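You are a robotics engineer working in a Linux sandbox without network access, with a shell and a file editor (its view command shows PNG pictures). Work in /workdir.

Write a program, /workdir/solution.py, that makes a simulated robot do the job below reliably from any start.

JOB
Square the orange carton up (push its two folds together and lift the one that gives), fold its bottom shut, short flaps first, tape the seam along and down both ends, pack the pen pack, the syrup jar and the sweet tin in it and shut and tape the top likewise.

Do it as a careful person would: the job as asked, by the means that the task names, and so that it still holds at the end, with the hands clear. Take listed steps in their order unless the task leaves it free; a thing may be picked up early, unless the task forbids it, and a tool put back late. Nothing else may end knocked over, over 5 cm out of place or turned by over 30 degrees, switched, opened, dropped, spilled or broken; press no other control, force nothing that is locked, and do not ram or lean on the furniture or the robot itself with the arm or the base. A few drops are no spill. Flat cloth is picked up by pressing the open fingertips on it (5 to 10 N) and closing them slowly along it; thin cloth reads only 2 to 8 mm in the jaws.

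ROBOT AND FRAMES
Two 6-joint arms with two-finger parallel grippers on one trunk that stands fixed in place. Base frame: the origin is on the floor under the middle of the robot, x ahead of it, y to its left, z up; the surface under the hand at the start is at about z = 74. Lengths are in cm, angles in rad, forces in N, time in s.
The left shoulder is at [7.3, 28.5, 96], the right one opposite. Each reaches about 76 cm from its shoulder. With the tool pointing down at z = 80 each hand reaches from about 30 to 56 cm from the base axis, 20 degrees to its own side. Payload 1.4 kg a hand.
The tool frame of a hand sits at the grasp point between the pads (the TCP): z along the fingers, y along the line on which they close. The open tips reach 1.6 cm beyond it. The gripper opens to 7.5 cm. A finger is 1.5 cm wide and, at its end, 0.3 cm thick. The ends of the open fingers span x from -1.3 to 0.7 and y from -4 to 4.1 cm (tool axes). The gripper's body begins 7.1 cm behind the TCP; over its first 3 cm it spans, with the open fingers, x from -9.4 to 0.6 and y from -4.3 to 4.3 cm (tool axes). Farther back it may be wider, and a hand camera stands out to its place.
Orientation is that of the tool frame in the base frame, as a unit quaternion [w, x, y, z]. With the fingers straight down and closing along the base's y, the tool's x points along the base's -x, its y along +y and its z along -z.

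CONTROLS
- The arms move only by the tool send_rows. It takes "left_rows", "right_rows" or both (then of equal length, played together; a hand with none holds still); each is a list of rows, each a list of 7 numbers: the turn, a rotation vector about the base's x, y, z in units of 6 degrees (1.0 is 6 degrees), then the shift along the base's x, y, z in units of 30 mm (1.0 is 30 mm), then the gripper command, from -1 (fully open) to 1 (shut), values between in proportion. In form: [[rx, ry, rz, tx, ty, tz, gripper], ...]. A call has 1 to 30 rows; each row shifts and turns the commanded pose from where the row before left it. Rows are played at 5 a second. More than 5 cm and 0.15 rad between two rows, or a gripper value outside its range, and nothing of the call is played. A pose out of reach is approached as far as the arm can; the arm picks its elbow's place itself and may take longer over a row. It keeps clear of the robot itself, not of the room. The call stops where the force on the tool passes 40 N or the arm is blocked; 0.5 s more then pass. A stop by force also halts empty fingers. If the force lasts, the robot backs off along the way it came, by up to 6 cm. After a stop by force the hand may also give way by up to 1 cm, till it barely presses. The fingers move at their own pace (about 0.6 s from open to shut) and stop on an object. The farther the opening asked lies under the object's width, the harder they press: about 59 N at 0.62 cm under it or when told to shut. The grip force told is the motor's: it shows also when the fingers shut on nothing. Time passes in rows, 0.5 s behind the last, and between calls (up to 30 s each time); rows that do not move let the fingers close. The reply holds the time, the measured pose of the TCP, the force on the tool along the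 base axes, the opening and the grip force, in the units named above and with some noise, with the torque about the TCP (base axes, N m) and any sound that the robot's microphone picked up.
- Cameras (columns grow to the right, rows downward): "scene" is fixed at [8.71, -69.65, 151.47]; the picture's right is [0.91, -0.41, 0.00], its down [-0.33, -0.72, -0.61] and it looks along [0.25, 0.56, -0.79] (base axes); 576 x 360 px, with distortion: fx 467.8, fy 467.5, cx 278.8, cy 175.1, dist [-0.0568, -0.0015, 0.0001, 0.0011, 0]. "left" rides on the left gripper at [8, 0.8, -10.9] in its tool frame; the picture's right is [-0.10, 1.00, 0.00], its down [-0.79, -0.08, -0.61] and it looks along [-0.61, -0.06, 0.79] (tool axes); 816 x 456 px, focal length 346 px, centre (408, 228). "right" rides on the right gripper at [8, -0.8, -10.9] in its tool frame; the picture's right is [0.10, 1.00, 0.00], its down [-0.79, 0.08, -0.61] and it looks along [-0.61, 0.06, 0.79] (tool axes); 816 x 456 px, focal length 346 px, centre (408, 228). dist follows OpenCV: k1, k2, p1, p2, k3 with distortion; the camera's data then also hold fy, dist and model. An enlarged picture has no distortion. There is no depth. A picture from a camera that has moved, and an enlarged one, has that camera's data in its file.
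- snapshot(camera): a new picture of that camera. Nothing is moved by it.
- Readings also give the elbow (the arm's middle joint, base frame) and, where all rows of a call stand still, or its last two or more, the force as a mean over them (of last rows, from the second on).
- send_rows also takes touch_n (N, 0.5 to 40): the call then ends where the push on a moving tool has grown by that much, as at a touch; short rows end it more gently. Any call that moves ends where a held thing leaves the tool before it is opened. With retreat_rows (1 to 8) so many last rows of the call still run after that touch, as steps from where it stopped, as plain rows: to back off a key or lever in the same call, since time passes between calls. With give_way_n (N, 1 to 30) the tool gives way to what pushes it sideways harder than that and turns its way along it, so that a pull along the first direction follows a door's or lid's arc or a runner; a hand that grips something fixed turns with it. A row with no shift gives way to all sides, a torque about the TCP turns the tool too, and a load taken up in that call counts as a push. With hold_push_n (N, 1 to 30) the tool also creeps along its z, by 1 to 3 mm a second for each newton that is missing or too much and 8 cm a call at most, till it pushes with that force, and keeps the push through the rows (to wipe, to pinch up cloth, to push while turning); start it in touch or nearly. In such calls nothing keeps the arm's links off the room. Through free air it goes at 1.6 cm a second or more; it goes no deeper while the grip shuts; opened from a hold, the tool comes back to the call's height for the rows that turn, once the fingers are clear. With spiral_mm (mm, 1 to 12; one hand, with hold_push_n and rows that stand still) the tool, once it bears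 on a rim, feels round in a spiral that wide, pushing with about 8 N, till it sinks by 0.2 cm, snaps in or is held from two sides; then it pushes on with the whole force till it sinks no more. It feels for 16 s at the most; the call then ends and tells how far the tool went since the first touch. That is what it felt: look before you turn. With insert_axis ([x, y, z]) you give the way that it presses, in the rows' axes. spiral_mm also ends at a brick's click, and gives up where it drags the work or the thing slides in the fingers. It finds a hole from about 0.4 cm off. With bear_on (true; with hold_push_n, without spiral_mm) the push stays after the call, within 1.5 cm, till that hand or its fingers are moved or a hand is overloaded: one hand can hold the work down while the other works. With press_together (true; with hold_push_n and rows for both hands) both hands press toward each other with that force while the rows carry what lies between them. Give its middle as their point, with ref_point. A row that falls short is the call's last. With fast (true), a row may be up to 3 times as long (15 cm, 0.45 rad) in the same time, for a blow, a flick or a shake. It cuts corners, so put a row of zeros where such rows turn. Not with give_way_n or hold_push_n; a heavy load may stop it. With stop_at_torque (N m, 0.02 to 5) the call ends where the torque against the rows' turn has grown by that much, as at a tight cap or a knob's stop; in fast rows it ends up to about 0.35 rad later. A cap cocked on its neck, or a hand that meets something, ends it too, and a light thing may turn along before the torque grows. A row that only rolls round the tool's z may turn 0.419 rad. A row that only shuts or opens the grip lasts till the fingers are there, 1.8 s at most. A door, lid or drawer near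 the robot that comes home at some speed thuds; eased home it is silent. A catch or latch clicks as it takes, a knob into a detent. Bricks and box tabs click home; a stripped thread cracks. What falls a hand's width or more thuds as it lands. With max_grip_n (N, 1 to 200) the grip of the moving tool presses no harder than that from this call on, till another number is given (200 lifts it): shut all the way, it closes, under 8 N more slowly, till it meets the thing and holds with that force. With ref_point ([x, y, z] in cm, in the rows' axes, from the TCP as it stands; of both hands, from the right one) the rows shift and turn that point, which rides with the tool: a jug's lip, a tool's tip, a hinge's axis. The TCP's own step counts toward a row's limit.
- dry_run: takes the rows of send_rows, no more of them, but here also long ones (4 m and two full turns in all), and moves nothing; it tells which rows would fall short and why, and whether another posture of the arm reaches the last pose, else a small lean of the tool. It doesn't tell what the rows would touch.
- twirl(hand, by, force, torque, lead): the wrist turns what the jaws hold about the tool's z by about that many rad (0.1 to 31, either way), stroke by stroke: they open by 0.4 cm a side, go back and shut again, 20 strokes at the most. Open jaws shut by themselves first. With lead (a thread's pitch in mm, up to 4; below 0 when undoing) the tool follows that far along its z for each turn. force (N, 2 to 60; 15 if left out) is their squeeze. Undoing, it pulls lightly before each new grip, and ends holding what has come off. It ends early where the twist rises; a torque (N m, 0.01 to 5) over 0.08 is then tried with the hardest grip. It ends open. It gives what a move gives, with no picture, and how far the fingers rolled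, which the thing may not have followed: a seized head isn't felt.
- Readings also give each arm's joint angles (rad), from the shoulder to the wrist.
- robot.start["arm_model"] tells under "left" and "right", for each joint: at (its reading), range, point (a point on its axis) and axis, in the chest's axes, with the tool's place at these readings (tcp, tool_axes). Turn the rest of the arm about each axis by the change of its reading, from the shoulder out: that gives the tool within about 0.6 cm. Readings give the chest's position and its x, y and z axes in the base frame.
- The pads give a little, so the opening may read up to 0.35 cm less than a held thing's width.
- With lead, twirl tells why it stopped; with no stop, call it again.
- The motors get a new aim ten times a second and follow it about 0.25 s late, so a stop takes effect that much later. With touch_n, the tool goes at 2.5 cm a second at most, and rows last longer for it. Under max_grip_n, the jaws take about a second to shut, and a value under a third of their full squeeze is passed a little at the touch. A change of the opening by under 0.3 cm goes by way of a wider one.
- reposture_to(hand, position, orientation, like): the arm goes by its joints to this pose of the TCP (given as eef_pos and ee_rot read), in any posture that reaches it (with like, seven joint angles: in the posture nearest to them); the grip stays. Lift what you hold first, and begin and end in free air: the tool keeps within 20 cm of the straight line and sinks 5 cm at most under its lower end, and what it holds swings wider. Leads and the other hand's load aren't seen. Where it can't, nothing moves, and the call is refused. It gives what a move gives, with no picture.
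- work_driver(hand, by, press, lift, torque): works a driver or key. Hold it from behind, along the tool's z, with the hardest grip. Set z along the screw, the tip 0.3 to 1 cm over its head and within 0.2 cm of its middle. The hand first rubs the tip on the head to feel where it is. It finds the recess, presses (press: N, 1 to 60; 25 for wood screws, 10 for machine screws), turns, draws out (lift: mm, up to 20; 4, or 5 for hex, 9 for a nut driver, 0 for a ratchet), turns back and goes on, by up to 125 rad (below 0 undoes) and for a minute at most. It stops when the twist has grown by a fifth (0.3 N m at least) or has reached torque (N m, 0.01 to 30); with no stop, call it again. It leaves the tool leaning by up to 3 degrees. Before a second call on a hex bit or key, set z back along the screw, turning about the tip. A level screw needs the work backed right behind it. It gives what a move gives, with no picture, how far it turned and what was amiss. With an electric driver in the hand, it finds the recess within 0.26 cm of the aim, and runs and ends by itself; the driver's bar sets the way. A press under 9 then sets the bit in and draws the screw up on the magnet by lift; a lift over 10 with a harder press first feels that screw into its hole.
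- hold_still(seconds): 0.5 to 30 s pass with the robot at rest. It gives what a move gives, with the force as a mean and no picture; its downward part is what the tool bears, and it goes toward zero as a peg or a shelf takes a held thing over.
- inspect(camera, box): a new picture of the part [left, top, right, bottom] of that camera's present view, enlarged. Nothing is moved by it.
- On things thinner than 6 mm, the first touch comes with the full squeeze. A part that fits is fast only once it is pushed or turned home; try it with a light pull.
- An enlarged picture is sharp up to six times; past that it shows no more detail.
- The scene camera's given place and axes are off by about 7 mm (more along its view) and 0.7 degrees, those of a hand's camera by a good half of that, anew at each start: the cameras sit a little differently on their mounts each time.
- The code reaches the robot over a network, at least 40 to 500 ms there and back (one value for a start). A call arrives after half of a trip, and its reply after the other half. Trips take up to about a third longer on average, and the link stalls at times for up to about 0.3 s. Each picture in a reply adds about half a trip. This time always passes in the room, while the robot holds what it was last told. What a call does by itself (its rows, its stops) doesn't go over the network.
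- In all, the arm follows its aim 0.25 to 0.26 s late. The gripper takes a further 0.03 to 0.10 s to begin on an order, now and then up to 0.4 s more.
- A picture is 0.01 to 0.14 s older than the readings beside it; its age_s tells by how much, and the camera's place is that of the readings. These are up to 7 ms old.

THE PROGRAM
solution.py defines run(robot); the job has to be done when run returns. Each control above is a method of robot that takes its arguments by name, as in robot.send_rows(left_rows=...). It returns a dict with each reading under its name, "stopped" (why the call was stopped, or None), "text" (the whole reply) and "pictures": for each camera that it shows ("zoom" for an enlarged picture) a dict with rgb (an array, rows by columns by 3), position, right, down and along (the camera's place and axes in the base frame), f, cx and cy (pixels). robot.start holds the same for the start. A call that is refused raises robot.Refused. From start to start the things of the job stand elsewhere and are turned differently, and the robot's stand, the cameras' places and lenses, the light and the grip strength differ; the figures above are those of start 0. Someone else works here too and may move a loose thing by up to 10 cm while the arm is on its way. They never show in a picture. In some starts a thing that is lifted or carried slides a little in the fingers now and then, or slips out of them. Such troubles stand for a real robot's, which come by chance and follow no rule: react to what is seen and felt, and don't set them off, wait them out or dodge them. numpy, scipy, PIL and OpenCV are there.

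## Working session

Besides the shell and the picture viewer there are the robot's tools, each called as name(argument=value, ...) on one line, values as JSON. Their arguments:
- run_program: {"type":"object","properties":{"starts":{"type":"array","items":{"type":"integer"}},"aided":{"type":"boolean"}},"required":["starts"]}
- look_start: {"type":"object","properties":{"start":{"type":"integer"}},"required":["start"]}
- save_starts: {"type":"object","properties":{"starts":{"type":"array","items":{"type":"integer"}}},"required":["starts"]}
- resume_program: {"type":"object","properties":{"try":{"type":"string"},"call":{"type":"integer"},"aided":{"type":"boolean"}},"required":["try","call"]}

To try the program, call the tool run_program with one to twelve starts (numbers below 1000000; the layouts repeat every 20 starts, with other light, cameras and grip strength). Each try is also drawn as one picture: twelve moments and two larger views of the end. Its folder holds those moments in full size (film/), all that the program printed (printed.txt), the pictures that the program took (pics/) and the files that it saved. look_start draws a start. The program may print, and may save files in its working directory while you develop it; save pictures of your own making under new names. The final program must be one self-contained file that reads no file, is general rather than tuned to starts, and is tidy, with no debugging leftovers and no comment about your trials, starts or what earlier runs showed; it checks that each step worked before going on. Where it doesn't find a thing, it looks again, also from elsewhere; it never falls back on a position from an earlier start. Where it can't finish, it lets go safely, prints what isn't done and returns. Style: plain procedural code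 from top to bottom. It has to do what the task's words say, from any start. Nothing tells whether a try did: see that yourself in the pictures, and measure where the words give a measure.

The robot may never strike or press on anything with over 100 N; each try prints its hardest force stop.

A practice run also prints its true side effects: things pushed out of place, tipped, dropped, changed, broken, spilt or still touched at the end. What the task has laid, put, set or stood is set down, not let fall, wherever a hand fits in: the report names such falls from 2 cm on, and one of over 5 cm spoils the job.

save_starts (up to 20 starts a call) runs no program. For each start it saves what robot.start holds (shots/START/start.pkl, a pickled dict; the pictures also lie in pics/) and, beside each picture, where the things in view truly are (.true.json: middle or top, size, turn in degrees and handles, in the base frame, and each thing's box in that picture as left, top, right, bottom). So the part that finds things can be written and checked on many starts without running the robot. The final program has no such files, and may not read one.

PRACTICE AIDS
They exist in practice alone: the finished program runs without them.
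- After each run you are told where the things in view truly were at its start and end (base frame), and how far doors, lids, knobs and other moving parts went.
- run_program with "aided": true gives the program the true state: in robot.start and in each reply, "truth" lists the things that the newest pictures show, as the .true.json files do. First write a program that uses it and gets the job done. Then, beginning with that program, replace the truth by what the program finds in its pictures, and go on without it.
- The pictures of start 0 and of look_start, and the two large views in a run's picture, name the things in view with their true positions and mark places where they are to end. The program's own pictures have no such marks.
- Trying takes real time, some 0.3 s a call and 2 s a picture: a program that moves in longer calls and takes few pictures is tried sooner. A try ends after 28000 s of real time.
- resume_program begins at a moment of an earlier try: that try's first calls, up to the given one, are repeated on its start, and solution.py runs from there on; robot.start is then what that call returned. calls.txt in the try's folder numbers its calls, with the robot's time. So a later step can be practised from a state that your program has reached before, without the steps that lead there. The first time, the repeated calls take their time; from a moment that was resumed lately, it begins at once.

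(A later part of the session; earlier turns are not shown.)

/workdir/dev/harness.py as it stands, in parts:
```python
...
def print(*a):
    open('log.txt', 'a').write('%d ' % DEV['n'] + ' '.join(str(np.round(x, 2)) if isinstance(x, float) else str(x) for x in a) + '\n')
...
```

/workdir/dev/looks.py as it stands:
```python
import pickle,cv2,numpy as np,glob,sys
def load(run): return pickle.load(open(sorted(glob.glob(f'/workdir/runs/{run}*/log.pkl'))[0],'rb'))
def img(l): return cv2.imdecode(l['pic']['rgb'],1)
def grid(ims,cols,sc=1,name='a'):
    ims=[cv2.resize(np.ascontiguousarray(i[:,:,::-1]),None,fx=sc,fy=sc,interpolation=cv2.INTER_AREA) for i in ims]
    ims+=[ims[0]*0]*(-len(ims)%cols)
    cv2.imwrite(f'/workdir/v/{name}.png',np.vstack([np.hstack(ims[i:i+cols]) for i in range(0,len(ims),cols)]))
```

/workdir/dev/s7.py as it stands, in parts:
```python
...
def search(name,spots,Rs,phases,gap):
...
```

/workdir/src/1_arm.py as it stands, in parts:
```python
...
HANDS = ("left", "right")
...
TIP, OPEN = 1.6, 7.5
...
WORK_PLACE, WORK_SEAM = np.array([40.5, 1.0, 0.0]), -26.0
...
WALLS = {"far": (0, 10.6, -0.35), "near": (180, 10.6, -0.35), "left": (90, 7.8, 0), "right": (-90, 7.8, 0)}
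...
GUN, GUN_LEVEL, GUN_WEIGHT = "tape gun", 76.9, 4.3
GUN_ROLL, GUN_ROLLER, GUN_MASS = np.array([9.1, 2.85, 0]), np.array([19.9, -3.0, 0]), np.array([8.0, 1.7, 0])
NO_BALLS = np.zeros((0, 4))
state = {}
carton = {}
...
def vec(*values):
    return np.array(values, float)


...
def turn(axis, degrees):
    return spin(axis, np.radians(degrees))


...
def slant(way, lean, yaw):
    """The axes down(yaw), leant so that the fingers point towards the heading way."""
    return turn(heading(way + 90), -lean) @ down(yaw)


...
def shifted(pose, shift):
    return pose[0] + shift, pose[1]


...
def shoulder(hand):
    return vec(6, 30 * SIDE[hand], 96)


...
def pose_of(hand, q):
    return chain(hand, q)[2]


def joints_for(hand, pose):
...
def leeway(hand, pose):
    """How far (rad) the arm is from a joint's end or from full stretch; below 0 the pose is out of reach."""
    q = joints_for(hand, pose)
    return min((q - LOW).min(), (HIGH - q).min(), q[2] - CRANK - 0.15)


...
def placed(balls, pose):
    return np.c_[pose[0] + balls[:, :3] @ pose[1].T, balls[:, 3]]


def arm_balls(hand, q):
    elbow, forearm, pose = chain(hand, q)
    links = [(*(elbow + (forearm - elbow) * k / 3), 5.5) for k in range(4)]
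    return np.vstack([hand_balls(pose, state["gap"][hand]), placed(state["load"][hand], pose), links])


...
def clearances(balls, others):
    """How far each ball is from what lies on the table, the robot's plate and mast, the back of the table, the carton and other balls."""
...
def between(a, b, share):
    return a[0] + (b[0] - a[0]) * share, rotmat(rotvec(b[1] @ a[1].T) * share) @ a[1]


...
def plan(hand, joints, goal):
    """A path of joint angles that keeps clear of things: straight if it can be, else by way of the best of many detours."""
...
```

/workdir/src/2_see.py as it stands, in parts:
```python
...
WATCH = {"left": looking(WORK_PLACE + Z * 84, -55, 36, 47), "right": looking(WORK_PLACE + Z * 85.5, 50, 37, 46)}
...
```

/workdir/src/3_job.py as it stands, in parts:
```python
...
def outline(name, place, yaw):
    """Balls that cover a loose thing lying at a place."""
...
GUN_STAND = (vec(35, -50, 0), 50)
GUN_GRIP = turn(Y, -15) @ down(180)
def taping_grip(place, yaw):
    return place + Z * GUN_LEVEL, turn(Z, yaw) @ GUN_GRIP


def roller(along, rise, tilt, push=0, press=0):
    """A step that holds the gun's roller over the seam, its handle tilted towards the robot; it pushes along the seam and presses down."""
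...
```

```bash
cd /workdir && ls runs/076_start48 | head -20; grep -rhi -E "drop|fell|fall|slip" runs/*/printed.txt runs/*/*.json runs/*/report* 2>/dev/null | cut -c1-200 | sort | uniq -c | sort -rn | head
```

```text
calls.txt
film
film.png
log.pkl
log.txt
pics
printed.txt
solution.py
      1 right hand would fall short: row 1 (row 1: joint 4 at its end (1 is at the shoulder); short by 28.2 cm and 0.0 rad; no clear posture reaches the last pose from here)
      1 0.52 {'stopped': None, 'right hand would fall short': 'row 1 (row 1: joint 4 at its end (1 is at the shoulder); short by 28.2 cm and 0.0 rad; no clear posture reaches the last pose from here)'} [] <cl
```

```bash
cd /workdir && cat dev/vt.py | head -30; cat > dev/full.py <<'E'
# all three source files, offline
import glob,numpy as np
np.set_printoptions(precision=1,suppress=True,linewidth=200)
DEV={}
for f in sorted(glob.glob('/workdir/src/*.py')): exec(open(f).read())
state.update(heard="", skew=0, adrift=set(), gap=dict.fromkeys(HANDS, OPEN), load=dict.fromkeys(HANDS, NO_BALLS), error=dict.fromkeys(HANDS, np.zeros(6)), brightest=dict.fromkeys(HANDS, 0), pose=dict(WATCH), roller=GUN_ROLLER, trim=np.zeros(3), offset=(0,0))
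carton.update(dict.fromkeys(WALLS, 0), posture="inverted", centre=WORK_PLACE, seam=WORK_SEAM, shear=0)
E
cat > /tmp/g.py <<'E'
from full import *
pose=taping_grip(*GUN_STAND); balls=outline(GUN,*GUN_STAND)
state['load']['right']=np.c_[(balls[:, :3] - pose[0]) @ pose[1], balls[:, 3]]; state['gap']['right']=0
J={'left':joints_for('left',(vec(32, 27, 102), slant(0, 25, 0)))}
def pr(path):
    for q in path[::3]:
        p=pose_of('right',q); G=p[1]@GUN_GRIP.T; b=placed(state['load']['right'],p)
        print(np.degrees(q).round(),p[0].round(),'nose',G[:,0],'up',G[:,2],'low %.0f'%((b[:,2]-b[:,3]).min()-74))
    print(len(path))
pr(plan('right',{**J,'right':joints_for('right',shifted(pose,Z*10))},joints_for('right',roller(15,5,8)['right'])))
pr(plan('right',{**J,'right':joints_for('right',roller(-17,8,12)['right'])},joints_for('right',shifted(pose,Z*6))))
E
./py /tmp/g.py
```

```text
import sys,os,time;sys.path.insert(0,'/workdir')
exec(open('/workdir/src/1_arm.py').read())
exec(open('/workdir/src/2_see.py').read())
from looks import *
np.set_printoptions(precision=1,suppress=True,linewidth=200)
def reset(): state.update(error={h:np.zeros(6) for h in HANDS},brightest=dict.fromkeys(HANDS,0))
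reset();DEV={}
def V(l): return make_view(l['hand'],{**{k:np.array(v) for k,v in l['pic'].items()},'rgb':img(l)},l['pose'][l['hand']],l['gap'][l['hand']])
def draw(v):
    im=v['rgb'].copy()
    for p,m in zip(*v.get('drawn',((),()))): cv2.circle(im,tuple(np.int32(p.round()).tolist()),2,(0,255,0) if abs(m)<2.5 else (0,0,255),-1)
    return im
def pairs(run):
    L=load(run)['looks'];return [(L[i-1],l) for i,l in enumerate(L) if 'true' in l]
def true_thing(l,name):
    t=l['truth'][name];c=vec(*t['centre'][:2],0)
    return (c+turn(Z,t['yaw'])@vec(-5.5,-2,0),t['yaw']) if name==GUN else (c,t['yaw'] if name=='pen pack' else 0)
RUNS=[]
for d in sorted(glob.glob('/workdir/runs/*/log.pkl')):
    r=d.split('/')[-2]
    if int(r[:3])>=56 and os.path.getsize(d)>1e6: RUNS.append(r)
[-47.  24. 103.  52.  74.  79.] [ 36. -50.  88.] nose [0.6 0.8 0. ] up [-0.1  0.   1. ] low 8
[-44.  24.  96.  49.  72.  72.] [ 41. -51.  91.] nose [ 0.4  0.9 -0. ] up [-0.2  0.1  1. ] low 10
[-40.  23.  90.  46.  70.  65.] [ 45. -51.  95.] nose [ 0.3  1.  -0.1] up [-0.4  0.2  0.9] low 13
[-37.  22.  84.  43.  68.  58.] [ 49. -50. 100.] nose [ 0.1  1.  -0.2] up [-0.6  0.2  0.8] low 16
[-33.  22.  78.  40.  65.  51.] [ 52. -48. 105.] nose [ 0.   0.9 -0.3] up [-0.7  0.2  0.6] low 19
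[-30.  21.  72.  37.  63.  44.] [ 55. -46. 110.] nose [-0.1  0.9 -0.5] up [-0.9  0.2  0.5] low 23
[-26.  21.  65.  33.  61.  37.] [ 57. -44. 115.] nose [-0.1  0.8 -0.6] up [-1.   0.1  0.3] low 27
[-22.  20.  61.  31.  59.  29.] [ 58. -40. 119.] nose [-0.1  0.6 -0.8] up [-1.  -0.   0.1] low 28
[-15.  20.  61.  29.  56.  19.] [ 59. -33. 119.] nose [-0.2  0.5 -0.9] up [-1.  -0.2  0.1] low 27
[-8. 20. 61. 28. 53.  9.] [ 59. -27. 120.] nose [-0.2  0.3 -0.9] up [-0.9 -0.4  0. ] low 25
[-1. 20. 61. 26. 51. -1.] [ 59. -20. 120.] nose [-0.1  0.2 -1. ] up [-0.8 -0.6 -0. ] low 24
[  6.  20.  61.  25.  48. -11.] [ 57. -14. 121.] nose [ 0.  0. -1.] up [-0.7 -0.8 -0.1] low 24
[ 13.  20.  61.  23.  46. -21.] [ 55.  -8. 122.] nose [ 0.2 -0.  -1. ] up [-0.5 -0.9 -0.1] low 25
38
[ 67. -15.  91.  21.  96. -16.] [ 24.   6. 126.] nose [ 0.3 -0.  -0.9] up [-0.4 -0.9 -0.1] low 30
[ 62. -28.  94.  30.  87. -31.] [ 23.  -1. 128.] nose [ 0.5 -0.1 -0.9] up [-0.3 -1.  -0.1] low 33
[ 57. -41.  97.  39.  78. -47.] [ 20.  -8. 129.] nose [ 0.7 -0.1 -0.7] up [-0.2 -1.  -0.1] low 36
[ 51. -54. 100.  49.  69. -62.] [ 16. -14. 129.] nose [ 0.9 -0.  -0.5] up [-0.1 -1.  -0.1] low 39
[ 45. -48. 100.  48.  69. -53.] [ 19. -13. 126.] nose [ 0.7 -0.2 -0.7] up [-0.2 -1.  -0. ] low 34
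[ 39. -43. 101.  48.  70. -44.] [ 23. -13. 124.] nose [ 0.5 -0.3 -0.8] up [-0.4 -0.9  0.1] low 29
[ 33. -38. 101.  48.  70. -35.] [ 26. -13. 121.] nose [ 0.3 -0.3 -0.9] up [-0.5 -0.9  0.1] low 25
[ 26. -33. 102.  48.  70. -26.] [ 29. -14. 118.] nose [ 0.1 -0.3 -0.9] up [-0.6 -0.8  0.2] low 22
[ 20. -28. 103.  48.  71. -17.] [ 32. -16. 115.] nose [-0.1 -0.2 -1. ] up [-0.7 -0.7  0.3] low 19
[ 14. -23. 103.  47.  71.  -8.] [ 35. -18. 113.] nose [-0.3 -0.1 -0.9] up [-0.8 -0.5  0.3] low 17
[  8. -18. 104.  47.  72.   1.] [ 37. -20. 110.] nose [-0.5  0.  -0.9] up [-0.8 -0.4  0.4] low 16
[  1. -12. 104.  47.  72.  10.] [ 39. -23. 107.] nose [-0.6  0.2 -0.8] up [-0.8 -0.3  0.5] low 16
[ -5.  -7. 105.  47.  72.  19.] [ 40. -27. 104.] nose [-0.6  0.4 -0.7] up [-0.8 -0.1  0.6] low 15
[-11.  -2. 105.  46.  73.  28.] [ 41. -30. 101.] nose [-0.6  0.6 -0.5] up [-0.7 -0.   0.7] low 15
[-17.   3. 106.  46.  73.  37.] [ 41. -33.  98.] nose [-0.5  0.8 -0.4] up [-0.6  0.1  0.8] low 13
[-24.   8. 106.  46.  74.  46.] [ 41. -37.  95.] nose [-0.3  0.9 -0.3] up [-0.5  0.1  0.9] low 11
[-30.  13. 107.  46.  74.  54.] [ 41. -41.  92.] nose [-0.1  1.  -0.2] up [-0.4  0.1  0.9] low 10
[-36.  18. 107.  45.  74.  63.] [ 39. -44.  89.] nose [ 0.2  1.  -0.1] up [-0.2  0.1  1. ] low 8
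[-42.  24. 108.  45.  75.  72.] [ 37. -47.  86.] nose [ 0.4  0.9 -0. ] up [-0.1  0.1  1. ] low 5
[-48.  29. 108.  45.  75.  81.] [ 35. -50.  83.] nose [ 0.6  0.8 -0. ] up [-0.  0.  1.] low 3
58
```

```bash
cd /workdir && cat > /tmp/g.py <<'E'
from full import *
pose=taping_grip(*GUN_STAND); balls=outline(GUN,*GUN_STAND)
state['load']['right']=np.c_[(balls[:, :3] - pose[0]) @ pose[1], balls[:, 3]]; state['gap']['right']=0
J={'left':joints_for('left',(vec(32, 27, 102), slant(0, 25, 0)))}
oth=np.vstack([arm_balls('left',J['left']),[(*shoulder(h), 3) for h in HANDS]])
def pr(*ps,n=3):
    for a,b in zip(ps,ps[1:]):
      for s in np.arange(1,n+1)/n:
        p=between(a,b,s); q=joints_for('right',p); G=p[1]@GUN_GRIP.T; bb=placed(state['load']['right'],p)
        print(np.degrees(q).round(),p[0].round(),'nose',G[:,0],'low %.0f'%((bb[:,2]-bb[:,3]).min()-74),'lee %.2f'%leeway('right',p),clearances(arm_balls('right',q),oth).min(axis=1)[1:])
    print()
R=(vec(46,-36,98),turn(Z,150)@turn(Y,55)@GUN_GRIP)
for post in ('inverted','upright'):
    carton['posture']=post
    pr(shifted(pose,Z*4),R,shifted(roller(8,5,8)['right'],Y*-16),roller(14,5,8)['right'])
    pr(roller(-17,7,12)['right'],shifted(roller(0,7,8)['right'],Y*-20),R)
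E
./py /tmp/g.py
```

```text
[-33.  18. 111.  40.  87.  65.] [ 39. -45.  87.] nose [ 0.2  0.9 -0.3] low 3 lee 0.84 [17.  24.9  9.2 13.1 17.6]
[-17.   9. 109.  38.  98.  46.] [ 42. -41.  92.] nose [-0.3  0.8 -0.6] low 4 lee 0.88 [16.6 20.5 13.4 12.  17.3]
[ -4.   5. 105.  33. 106.  21.] [ 46. -36.  98.] nose [-0.5  0.3 -0.8] low 5 lee 0.96 [19.1 18.2 15.7 16.1 17.1]
[ -3.  -8. 109.  23.  84.   0.] [ 47. -30. 106.] nose [-0.3  0.  -0.9] low 11 lee 1.13 [20.5 15.4 16.7 13.7 16.7]
[ -4.  -9. 102.  20.  56. -16.] [ 47. -24. 114.] nose [-0.  -0.1 -1. ] low 17 lee 0.94 [24.6 15.2 17.   9.2 16.7]
[ -3.   2.  81.  26.  27. -31.] [ 48. -18. 122.] nose [ 0.3 -0.  -1. ] low 25 lee 0.43 [24.9 17.5 17.1  4.7 17.1]
[  4.   6.  78.  22.  34. -27.] [ 50. -14. 122.] nose [ 0.3 -0.  -1. ] low 25 lee 0.56 [24.8 17.8 15.6  3.3 17.2]
[ 11.  11.  72.  21.  40. -25.] [ 52. -10. 122.] nose [ 0.3 -0.  -1. ] low 25 lee 0.67 [24.4 18.3 14.2  3.  17.3]
[ 17.  18.  64.  21.  46. -24.] [ 53.  -5. 122.] nose [ 0.3 -0.  -1. ] low 25 lee 0.72 [23.7 19.  12.7  2.7 17.6]

[ 47. -22.  99.  19.  76. -14.] [ 30.  -0. 124.] nose [ 0.3  0.  -1. ] low 27 lee 1.16 [18.3 14.1 33.1  1.2 15.1]
[ 18. -22.  98.  23.  48. -19.] [ 35. -10. 124.] nose [ 0.3  0.  -1. ] low 27 lee 0.80 [23.  16.  28.7  1.4 16.2]
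[ -5. -11.  88.  31.  24. -30.] [ 41. -19. 124.] nose [ 0.3  0.  -1. ] low 28 lee 0.39 [24.4 14.8 24.3  5.5 16.6]
[ -6. -19. 106.  26.  54. -15.] [ 43. -25. 116.] nose [-0. -0. -1.] low 19 lee 0.90 [22.3 13.9 21.8 10.8 16.3]
[ -3. -13. 112.  26.  84.   1.] [ 44. -30. 107.] nose [-0.3  0.1 -0.9] low 11 lee 1.09 [19.1 14.6 19.  14.7 16.5]
[ -4.   5. 105.  33. 106.  21.] [ 46. -36.  98.] nose [-0.5  0.3 -0.8] low 5 lee 0.96 [19.1 18.2 15.7 16.1 17.1]

[-33.  18. 111.  40.  87.  65.] [ 39. -45.  87.] nose [ 0.2  0.9 -0.3] low 3 lee 0.84 [17.  24.9  9.2 13.1 17.6]
[-17.   9. 109.  38.  98.  46.] [ 42. -41.  92.] nose [-0.3  0.8 -0.6] low 4 lee 0.88 [16.6 20.5 13.4 12.  17.3]
[ -4.   5. 105.  33. 106.  21.] [ 46. -36.  98.] nose [-0.5  0.3 -0.8] low 5 lee 0.96 [19.1 18.2 15.7 16.1 17.1]
[ -2.  -8. 115.  18.  84.   0.] [ 47. -30. 104.] nose [-0.3  0.  -0.9] low 8 lee 1.05 [19.3 15.4 15.2 13.6 16.7]
[ -4. -10. 113.  10.  56. -15.] [ 48. -24. 109.] nose [-0.  -0.1 -1. ] low 13 lee 0.94 [23.5 15.1 14.   9.1 16.6]
[ -3.  -1. 100.   9.  27. -31.] [ 48. -18. 115.] nose [ 0.3 -0.  -1. ] low 18 lee 0.44 [24.9 16.8 12.6  4.8 17. ]
[  5.   3.  97.   5.  34. -27.] [ 50. -14. 115.] nose [ 0.3 -0.  -1. ] low 18 lee 0.56 [24.9 17.3 11.1  3.5 17.1]
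[ 11.   8.  92.   4.  40. -25.] [ 52.  -9. 115.] nose [ 0.3 -0.  -1. ] low 18 lee 0.67 [24.6 17.8  9.7  3.2 17.3]
[ 17.  14.  85.   4.  46. -24.] [ 54.  -5. 115.] nose [ 0.3 -0.  -1. ] low 18 lee 0.77 [24.1 18.4  8.2  3.  17.5]

[ 47. -26. 119.   4.  76. -14.] [ 30.   0. 117.] nose [ 0.3  0.  -1. ] low 20 lee 0.98 [15.3 14.1 28.8  1.3 14.9]
[ 19. -26. 118.   8.  48. -19.] [ 36.  -9. 117.] nose [ 0.3  0.  -1. ] low 20 lee 0.80 [20.7 16.  24.3  1.5 15.9]
[ -5. -16. 109.  15.  25. -30.] [ 41. -19. 117.] nose [ 0.3  0.  -1. ] low 20 lee 0.40 [23.9 14.3 19.8  5.2 16.4]
[ -5. -20. 118.  15.  54. -15.] [ 43. -25. 111.] nose [-0. -0. -1.] low 14 lee 0.91 [20.3 13.9 18.8 10.6 16.2]
[ -3. -13. 117.  20.  84.   1.] [ 44. -30. 104.] nose [-0.3  0.1 -0.9] low 9 lee 1.00 [17.7 14.6 17.5 14.6 16.5]
[ -4.   5. 105.  33. 106.  21.] [ 46. -36.  98.] nose [-0.5  0.3 -0.8] low 5 lee 0.96 [19.1 18.2 15.7 16.1 17.1]
```

```bash
cd /workdir && awk '$1>=465 && $1<=500' runs/076_start42/log.txt | cut -c1-150; ./lg 076_start25 'Trouble|folded|sight|edge|pinched|inv|upr' 65 175;  ./lg 076_start25 'Trouble|folded|sight|edge|pinched|inv|upr' 395 500
```

```text
466 top end -11 12 [-1.   0.9 -0.2]
472   ! ['roll', 'move', 'move', 'play'] {'heard': 'rip, snap, rip'}
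472 near end 16 [ 0.  -0.7 -0.2] 1
473   ! ['end_strip', 'move', 'move', 'play'] {'heard': 'snap'}
476   ! ['travel', 'move', 'move', 'play'] {'right hand out of reach, approached as far as the arm can': "row 12 (row 12: the arm can't take that pose
476 Trouble while trying to tape the seam: row 12 (row 12: the arm can't take that pose from this posture; short by 0.9 cm and 0.017 rad).
487 gun 36,-50,51 .86 E1.4
490 upr [40.1  0.5] se-27 fa90 ne90 le49 ri56 up0.91 E[ 0.5 -0.5] -0 -0
492 yellower 7777777777 7777788999 877 666
495 gun 35,-51,51 .74 E0.6
497 gun 35,-51,51 .74 E0.7
500 grip tape gun 2.23
#### 076_start25
65 inv [41.1 1.5] se-20 sh-2 le-9 ri1 tu0.51 in0.97 E[0.3 0.8] 1 0|#4@65|69 sight l 0.76 [-0.8 1.4 -0.1]|83 folded 4/1 9/2 12/4 16/5 20/6 27/7 38/7 49/7 54/8 61/9 69/10 80/10 90/10|86 sight l 0.73 [-1.1 -0.1 -0.6]|86 edge -1.15 0.39|88 pinched 2.15 0.66 17.5|96 inv [40.9 1.3] se-18 sh3 ne90 le-7 in0.97 E[0.1 0.9] -0 0 n100|100 sight r 0.88 [0.7 2.1 1. ]|128 folded -1/2 10/2 19/2 28/3 35/3 38/5t 43/6 46/8t 45/10t 54/10t 64/10 72/10 72/10t 70/10t 71/10t 66/10t 73/10t 72/10t 68/10t 71/10t 66/10t 73/10t 73/10t 67/10t 71/10t 64/10t|129 T: fold flaps: far flap stuck.|136 inv [38.5 0.7] se-28 sh3 le-11 ri-14 in0.93 E[0.5 0.8] 1 1 n90 f11|143 inv [40.3 1.1] se-25 sh2 le-3 ri-4 in0.96 E[0.3 0.5] -0 -0 n90 f11|147 sight l 0.59 [0.3 0.8 -0.3]|158 folded 5/1 14/1 24/1 32/2 42/2 51/2 58/3 67/4 77/4 86/4|161 sight l 0.83 [-0.7 0.2 -0.3]|161 edge -0.7 0.51|163 pinched 3.37 0.78 8.2|171 inv [40.3 1. ] se-23 sh2 ne90 le-4 ri2 in0.97 E[0.1 0.8] -0 -1 n103|175 sight r 0.88 [0.2 1.6 1. ]|
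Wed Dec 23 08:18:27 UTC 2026
#### 076_start25
413 folded 1/1 12/1 21/2 23/4 26/5 29/7 33/8 37/10 42/10 45/10t 48/10t 55/10t 67/10 70/10t 75/10t 75/10t 73/10t 84/10t|416 sight r 0.89 [0.3 1.8 1.4]|416 edge 2.05 0.24|418 pinched 2.93 1.04 23.3|426 inv [39.3 0.8] se-27 sh1 fa90 ne90 le-5 ri3 in0.86 E[0.2 0.6] 1 -1 n99 f97|440 folded -4/2 2/3 7/5 12/6 16/7 22/8 31/9 42/9 55/8 66/8 80/8 97/6|446 inv [39.7 2.2] se-25 sh2 fa90 ne90 le49 ri1 in0.95 E[0.2 0.8] 0 -1|474 folded 1/1 7/2 10/4 13/6 15/7 17/9 20/10 21/10 21/10 21/10 21/10 21/10 21/10 21/10 21/10 21/10 21/10 21/10 21/10 21/10 21/10 21/10 21/10 21/10 21/10 21/10|475 T: fold flaps: right flap stuck.|475 EXC Defeat(several tries to fold flaps failed) [experiment:1572, steps:1549, fold_flaps:1400, attempt:1366]|
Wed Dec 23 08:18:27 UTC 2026
```

```bash
cd /workdir && cat > dev/folds.py <<'E'
import glob,re,sys
for d in sorted(sum([glob.glob('/workdir/runs/%s*/log.txt'%a) for a in sys.argv[1:]],[])):
    L=[l.split(None,1)[1].strip() for l in open(d)]; E=''; out=[]
    for i,l in enumerate(L):
        m=re.search(r' E\[(.*?)\]',l)
        if m: E=m.group(1).split()[1]; sh=re.search(r'sh(-?\d+)',l); sh=sh.group(1) if sh else '0'
        if l.startswith('folded'):
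            f=l.split()[1:]; mx=max(int(x.split('/')[1].strip('t')) for x in f)
            if L[i-1].startswith('sight'):
                s=L[i-1].split()[1]+' '+L[i-1].split('[')[1].split()[1]
                nx=(L[i+1].split('[')[1].split()[1]+' '+L[i+2].split()[1]) if L[i+1].startswith('sight') else ''
                if s[0]=='r': out.append(f"far E{E} sh{sh} {s[2:]} ({nx}) n{len(f)}t{sum('t' in x for x in f)}")
                else: out.append(f"ne{len(f)}")
            else: out.append(f"n{len(f)}/{mx}")
    print(d.split('/')[-2],'|'.join(out))
E
python3 dev/folds.py 074 076
```

```text
074_start21 ne14|far E-0.6 sh0 -2. (-2.3 1.47) n10t0|n10/8|n11/7
074_start25 ne13|far E0.8 sh3 1.9 (1.9 3.41) n26t20|far E1.6 sh-2 2. () n26t0|far E1.6 sh-2 2.1 () n26t0|far E1.1 sh-1 1.7 (0.9 0.82) n20t4
074_start39 ne13|far E0.3 sh2 0.2 (-0.4 1.39) n9t0|n11/8|n12/9|ne16|ne11|far E0.6 sh-3 -0.1 (-0.5 1.6) n10t0|n12/10|n12/10
074_start42 ne14|far E-0.7 sh1 -2.1 (-2. 0.97) n10t0|n11/10|n12/8|ne15|ne11|far E-0. sh-1 -2.7 (-1.5 0.69) n11t0|n12/10|n18/10
074_start43 ne14|far E-0.5 sh1 -1.3 (-1. 1.26) n10t0|n11/9|n12/8
074_start44 ne15|far E0.4 sh2 0.2 (0.1 1.19) n12t1|n12/10|n14/10
076_start21 ne14|far E-0.7 sh-1 -1.9 (-2.8 -1.05) n10t0|n11/8|n11/7
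076_start25 ne13|far E0.9 sh3 2.1 () n26t18|ne10|far E0.8 sh2 1.6 () n26t19|ne10|far E0.8 sh2 1.4 () n26t20|ne10|far E0.7 sh3 1.5 () n26t19|ne10|far E0.8 sh2 1.5 (1.8 2.05) n18t8|n12/9|n26/10
076_start42 ne14|far E-0.8 sh1 -2.1 (-1.7 -0.65) n9t0|n11/9|n11/6|ne15|far E0.1 sh0 -2.6 (-1.9 -0.8) n10t0|n12/10|n11/7
076_start44 ne34|far E0.3 sh2 0.3 (0.1 1.4) n11t1|n11/10|n13/10|ne51|far E0.9 sh-3 -0.3 (0.4 0.35) n11t0|n12/9|n15/10
076_start47 
076_start48 ne13|far E-0.4 sh1 -1.4 (-1.9 -0.95) n10t0|n11/8|n11/7|ne14|far E-0.3 sh-3 -1.7 (-1.2 -0.55) n10t0|n12/9|n12/9
```

```bash
cd /workdir && awk '$1>=70 && $1<=135' runs/076_start44/log.txt | cut -c1-210 | grep -v "^[0-9]* inv"; awk '$1>=352 && $1<=400' runs/076_start44/log.txt | cut -c1-230;  awk '$1>=43 && $1<=66' runs/076_start47/log.txt | cut -c1-250
```

```text
71 clamp 15.0
72 held 15.19
80 sight l 0.75 [-0.1 -2.5  0.5]
95   ! ['fold_flap', 'move', 'move', 'play'] {'left hand out of reach, approached as far as the arm can': 'row 2 (row 2: the arm would meet the other arm; short by 0.6 cm and 0.017 rad)'}
95 Trouble while trying to fold the flaps: row 2 (row 2: the arm would meet the other arm; short by 0.6 cm and 0.017 rad).
106 clamp 15.15
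107 held 15.21
115 sight l 0.68 [-0.3 -2.   0.4]
127   ! ['fold_flap', 'move', 'move', 'play'] {'left hand out of reach, approached as far as the arm can': 'row 2 (row 2: the arm would meet the other arm; short by 0.5 cm and 0.017 rad)'}
127 Trouble while trying to fold the flaps: row 2 (row 2: the arm would meet the other arm; short by 0.5 cm and 0.017 rad).
353 upr [41.   1.8] se-27 sh-2 le-2 ri-1 up0.95 E[-0.2  0.7] 1 0
355 pen 41,24,2 .79 E0.4
358 grip pen pack 4.47
362 floor 1.62
362 Trouble while trying to pack the pen pack: the pen pack did not get down to the carton's floor.
372 upr [40.6  1.9] se-28 sh-2 le-2 ri-1 up0.95 E[-0.2  0.7] 1 0
374 pen NOT .21 
376 pen NOT .00 
378 pen 40,28,7 .90 E3.8
378 jar NOT .29 
380 jar NOT .74 
382 jar NOT .35 
384 jar NOT .44 
386 jar 53,22 .74 E5.2
388 pen 41,24,4 .83 E0.5
390 pen 41,25,4 .82 E0.5
393 grip pen pack 4.45
397   ! ['pack', 'move', 'move', 'play'] {'stopped': 'stopped in row 7 (left hand): the arm was blocked (forearm on something outside); the commanded pose is now the measured one', 'stopped in row 7 (left hand)': 'the arm was bloc
397 Trouble while trying to pack the pen pack: stopped in row 7 (left hand): the arm was blocked (forearm on something outside); the commanded pose is now the measured one.
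43 == 2 65s 07:23:26
46 fla [ 32.5 -29.8] se19 sh12 fl0.66 E[ 1.2 -1.1] -1 0
48   ! ['drag', 'move', 'move', 'play'] {'left hand out of reach, approached as far as the arm can': "row 5 (row 5: the arm would meet the robot's body; short by 0.9 cm and 0.0 rad)"}
48 Trouble while trying to slide the flat carton into place: row 5 (row 5: the arm would meet the robot's body; short by 0.9 cm and 0.0 rad).
57 NO CARTON fl0.65 E[ 1.2 -1.1] -1 0
60 fla [ 32.2 -28.5] se21 sh12 fl0.83 E[1.3 0.3] 1 0
62   ! ['drag', 'move', 'move', 'play'] {'left hand out of reach, approached as far as the arm can': "row 4 (row 4: the arm would meet the robot's body; short by 0.9 cm and 0.0 rad)"}
62 Trouble while trying to slide the flat carton into place: row 4 (row 4: the arm would meet the robot's body; short by 0.9 cm and 0.0 rad).
```

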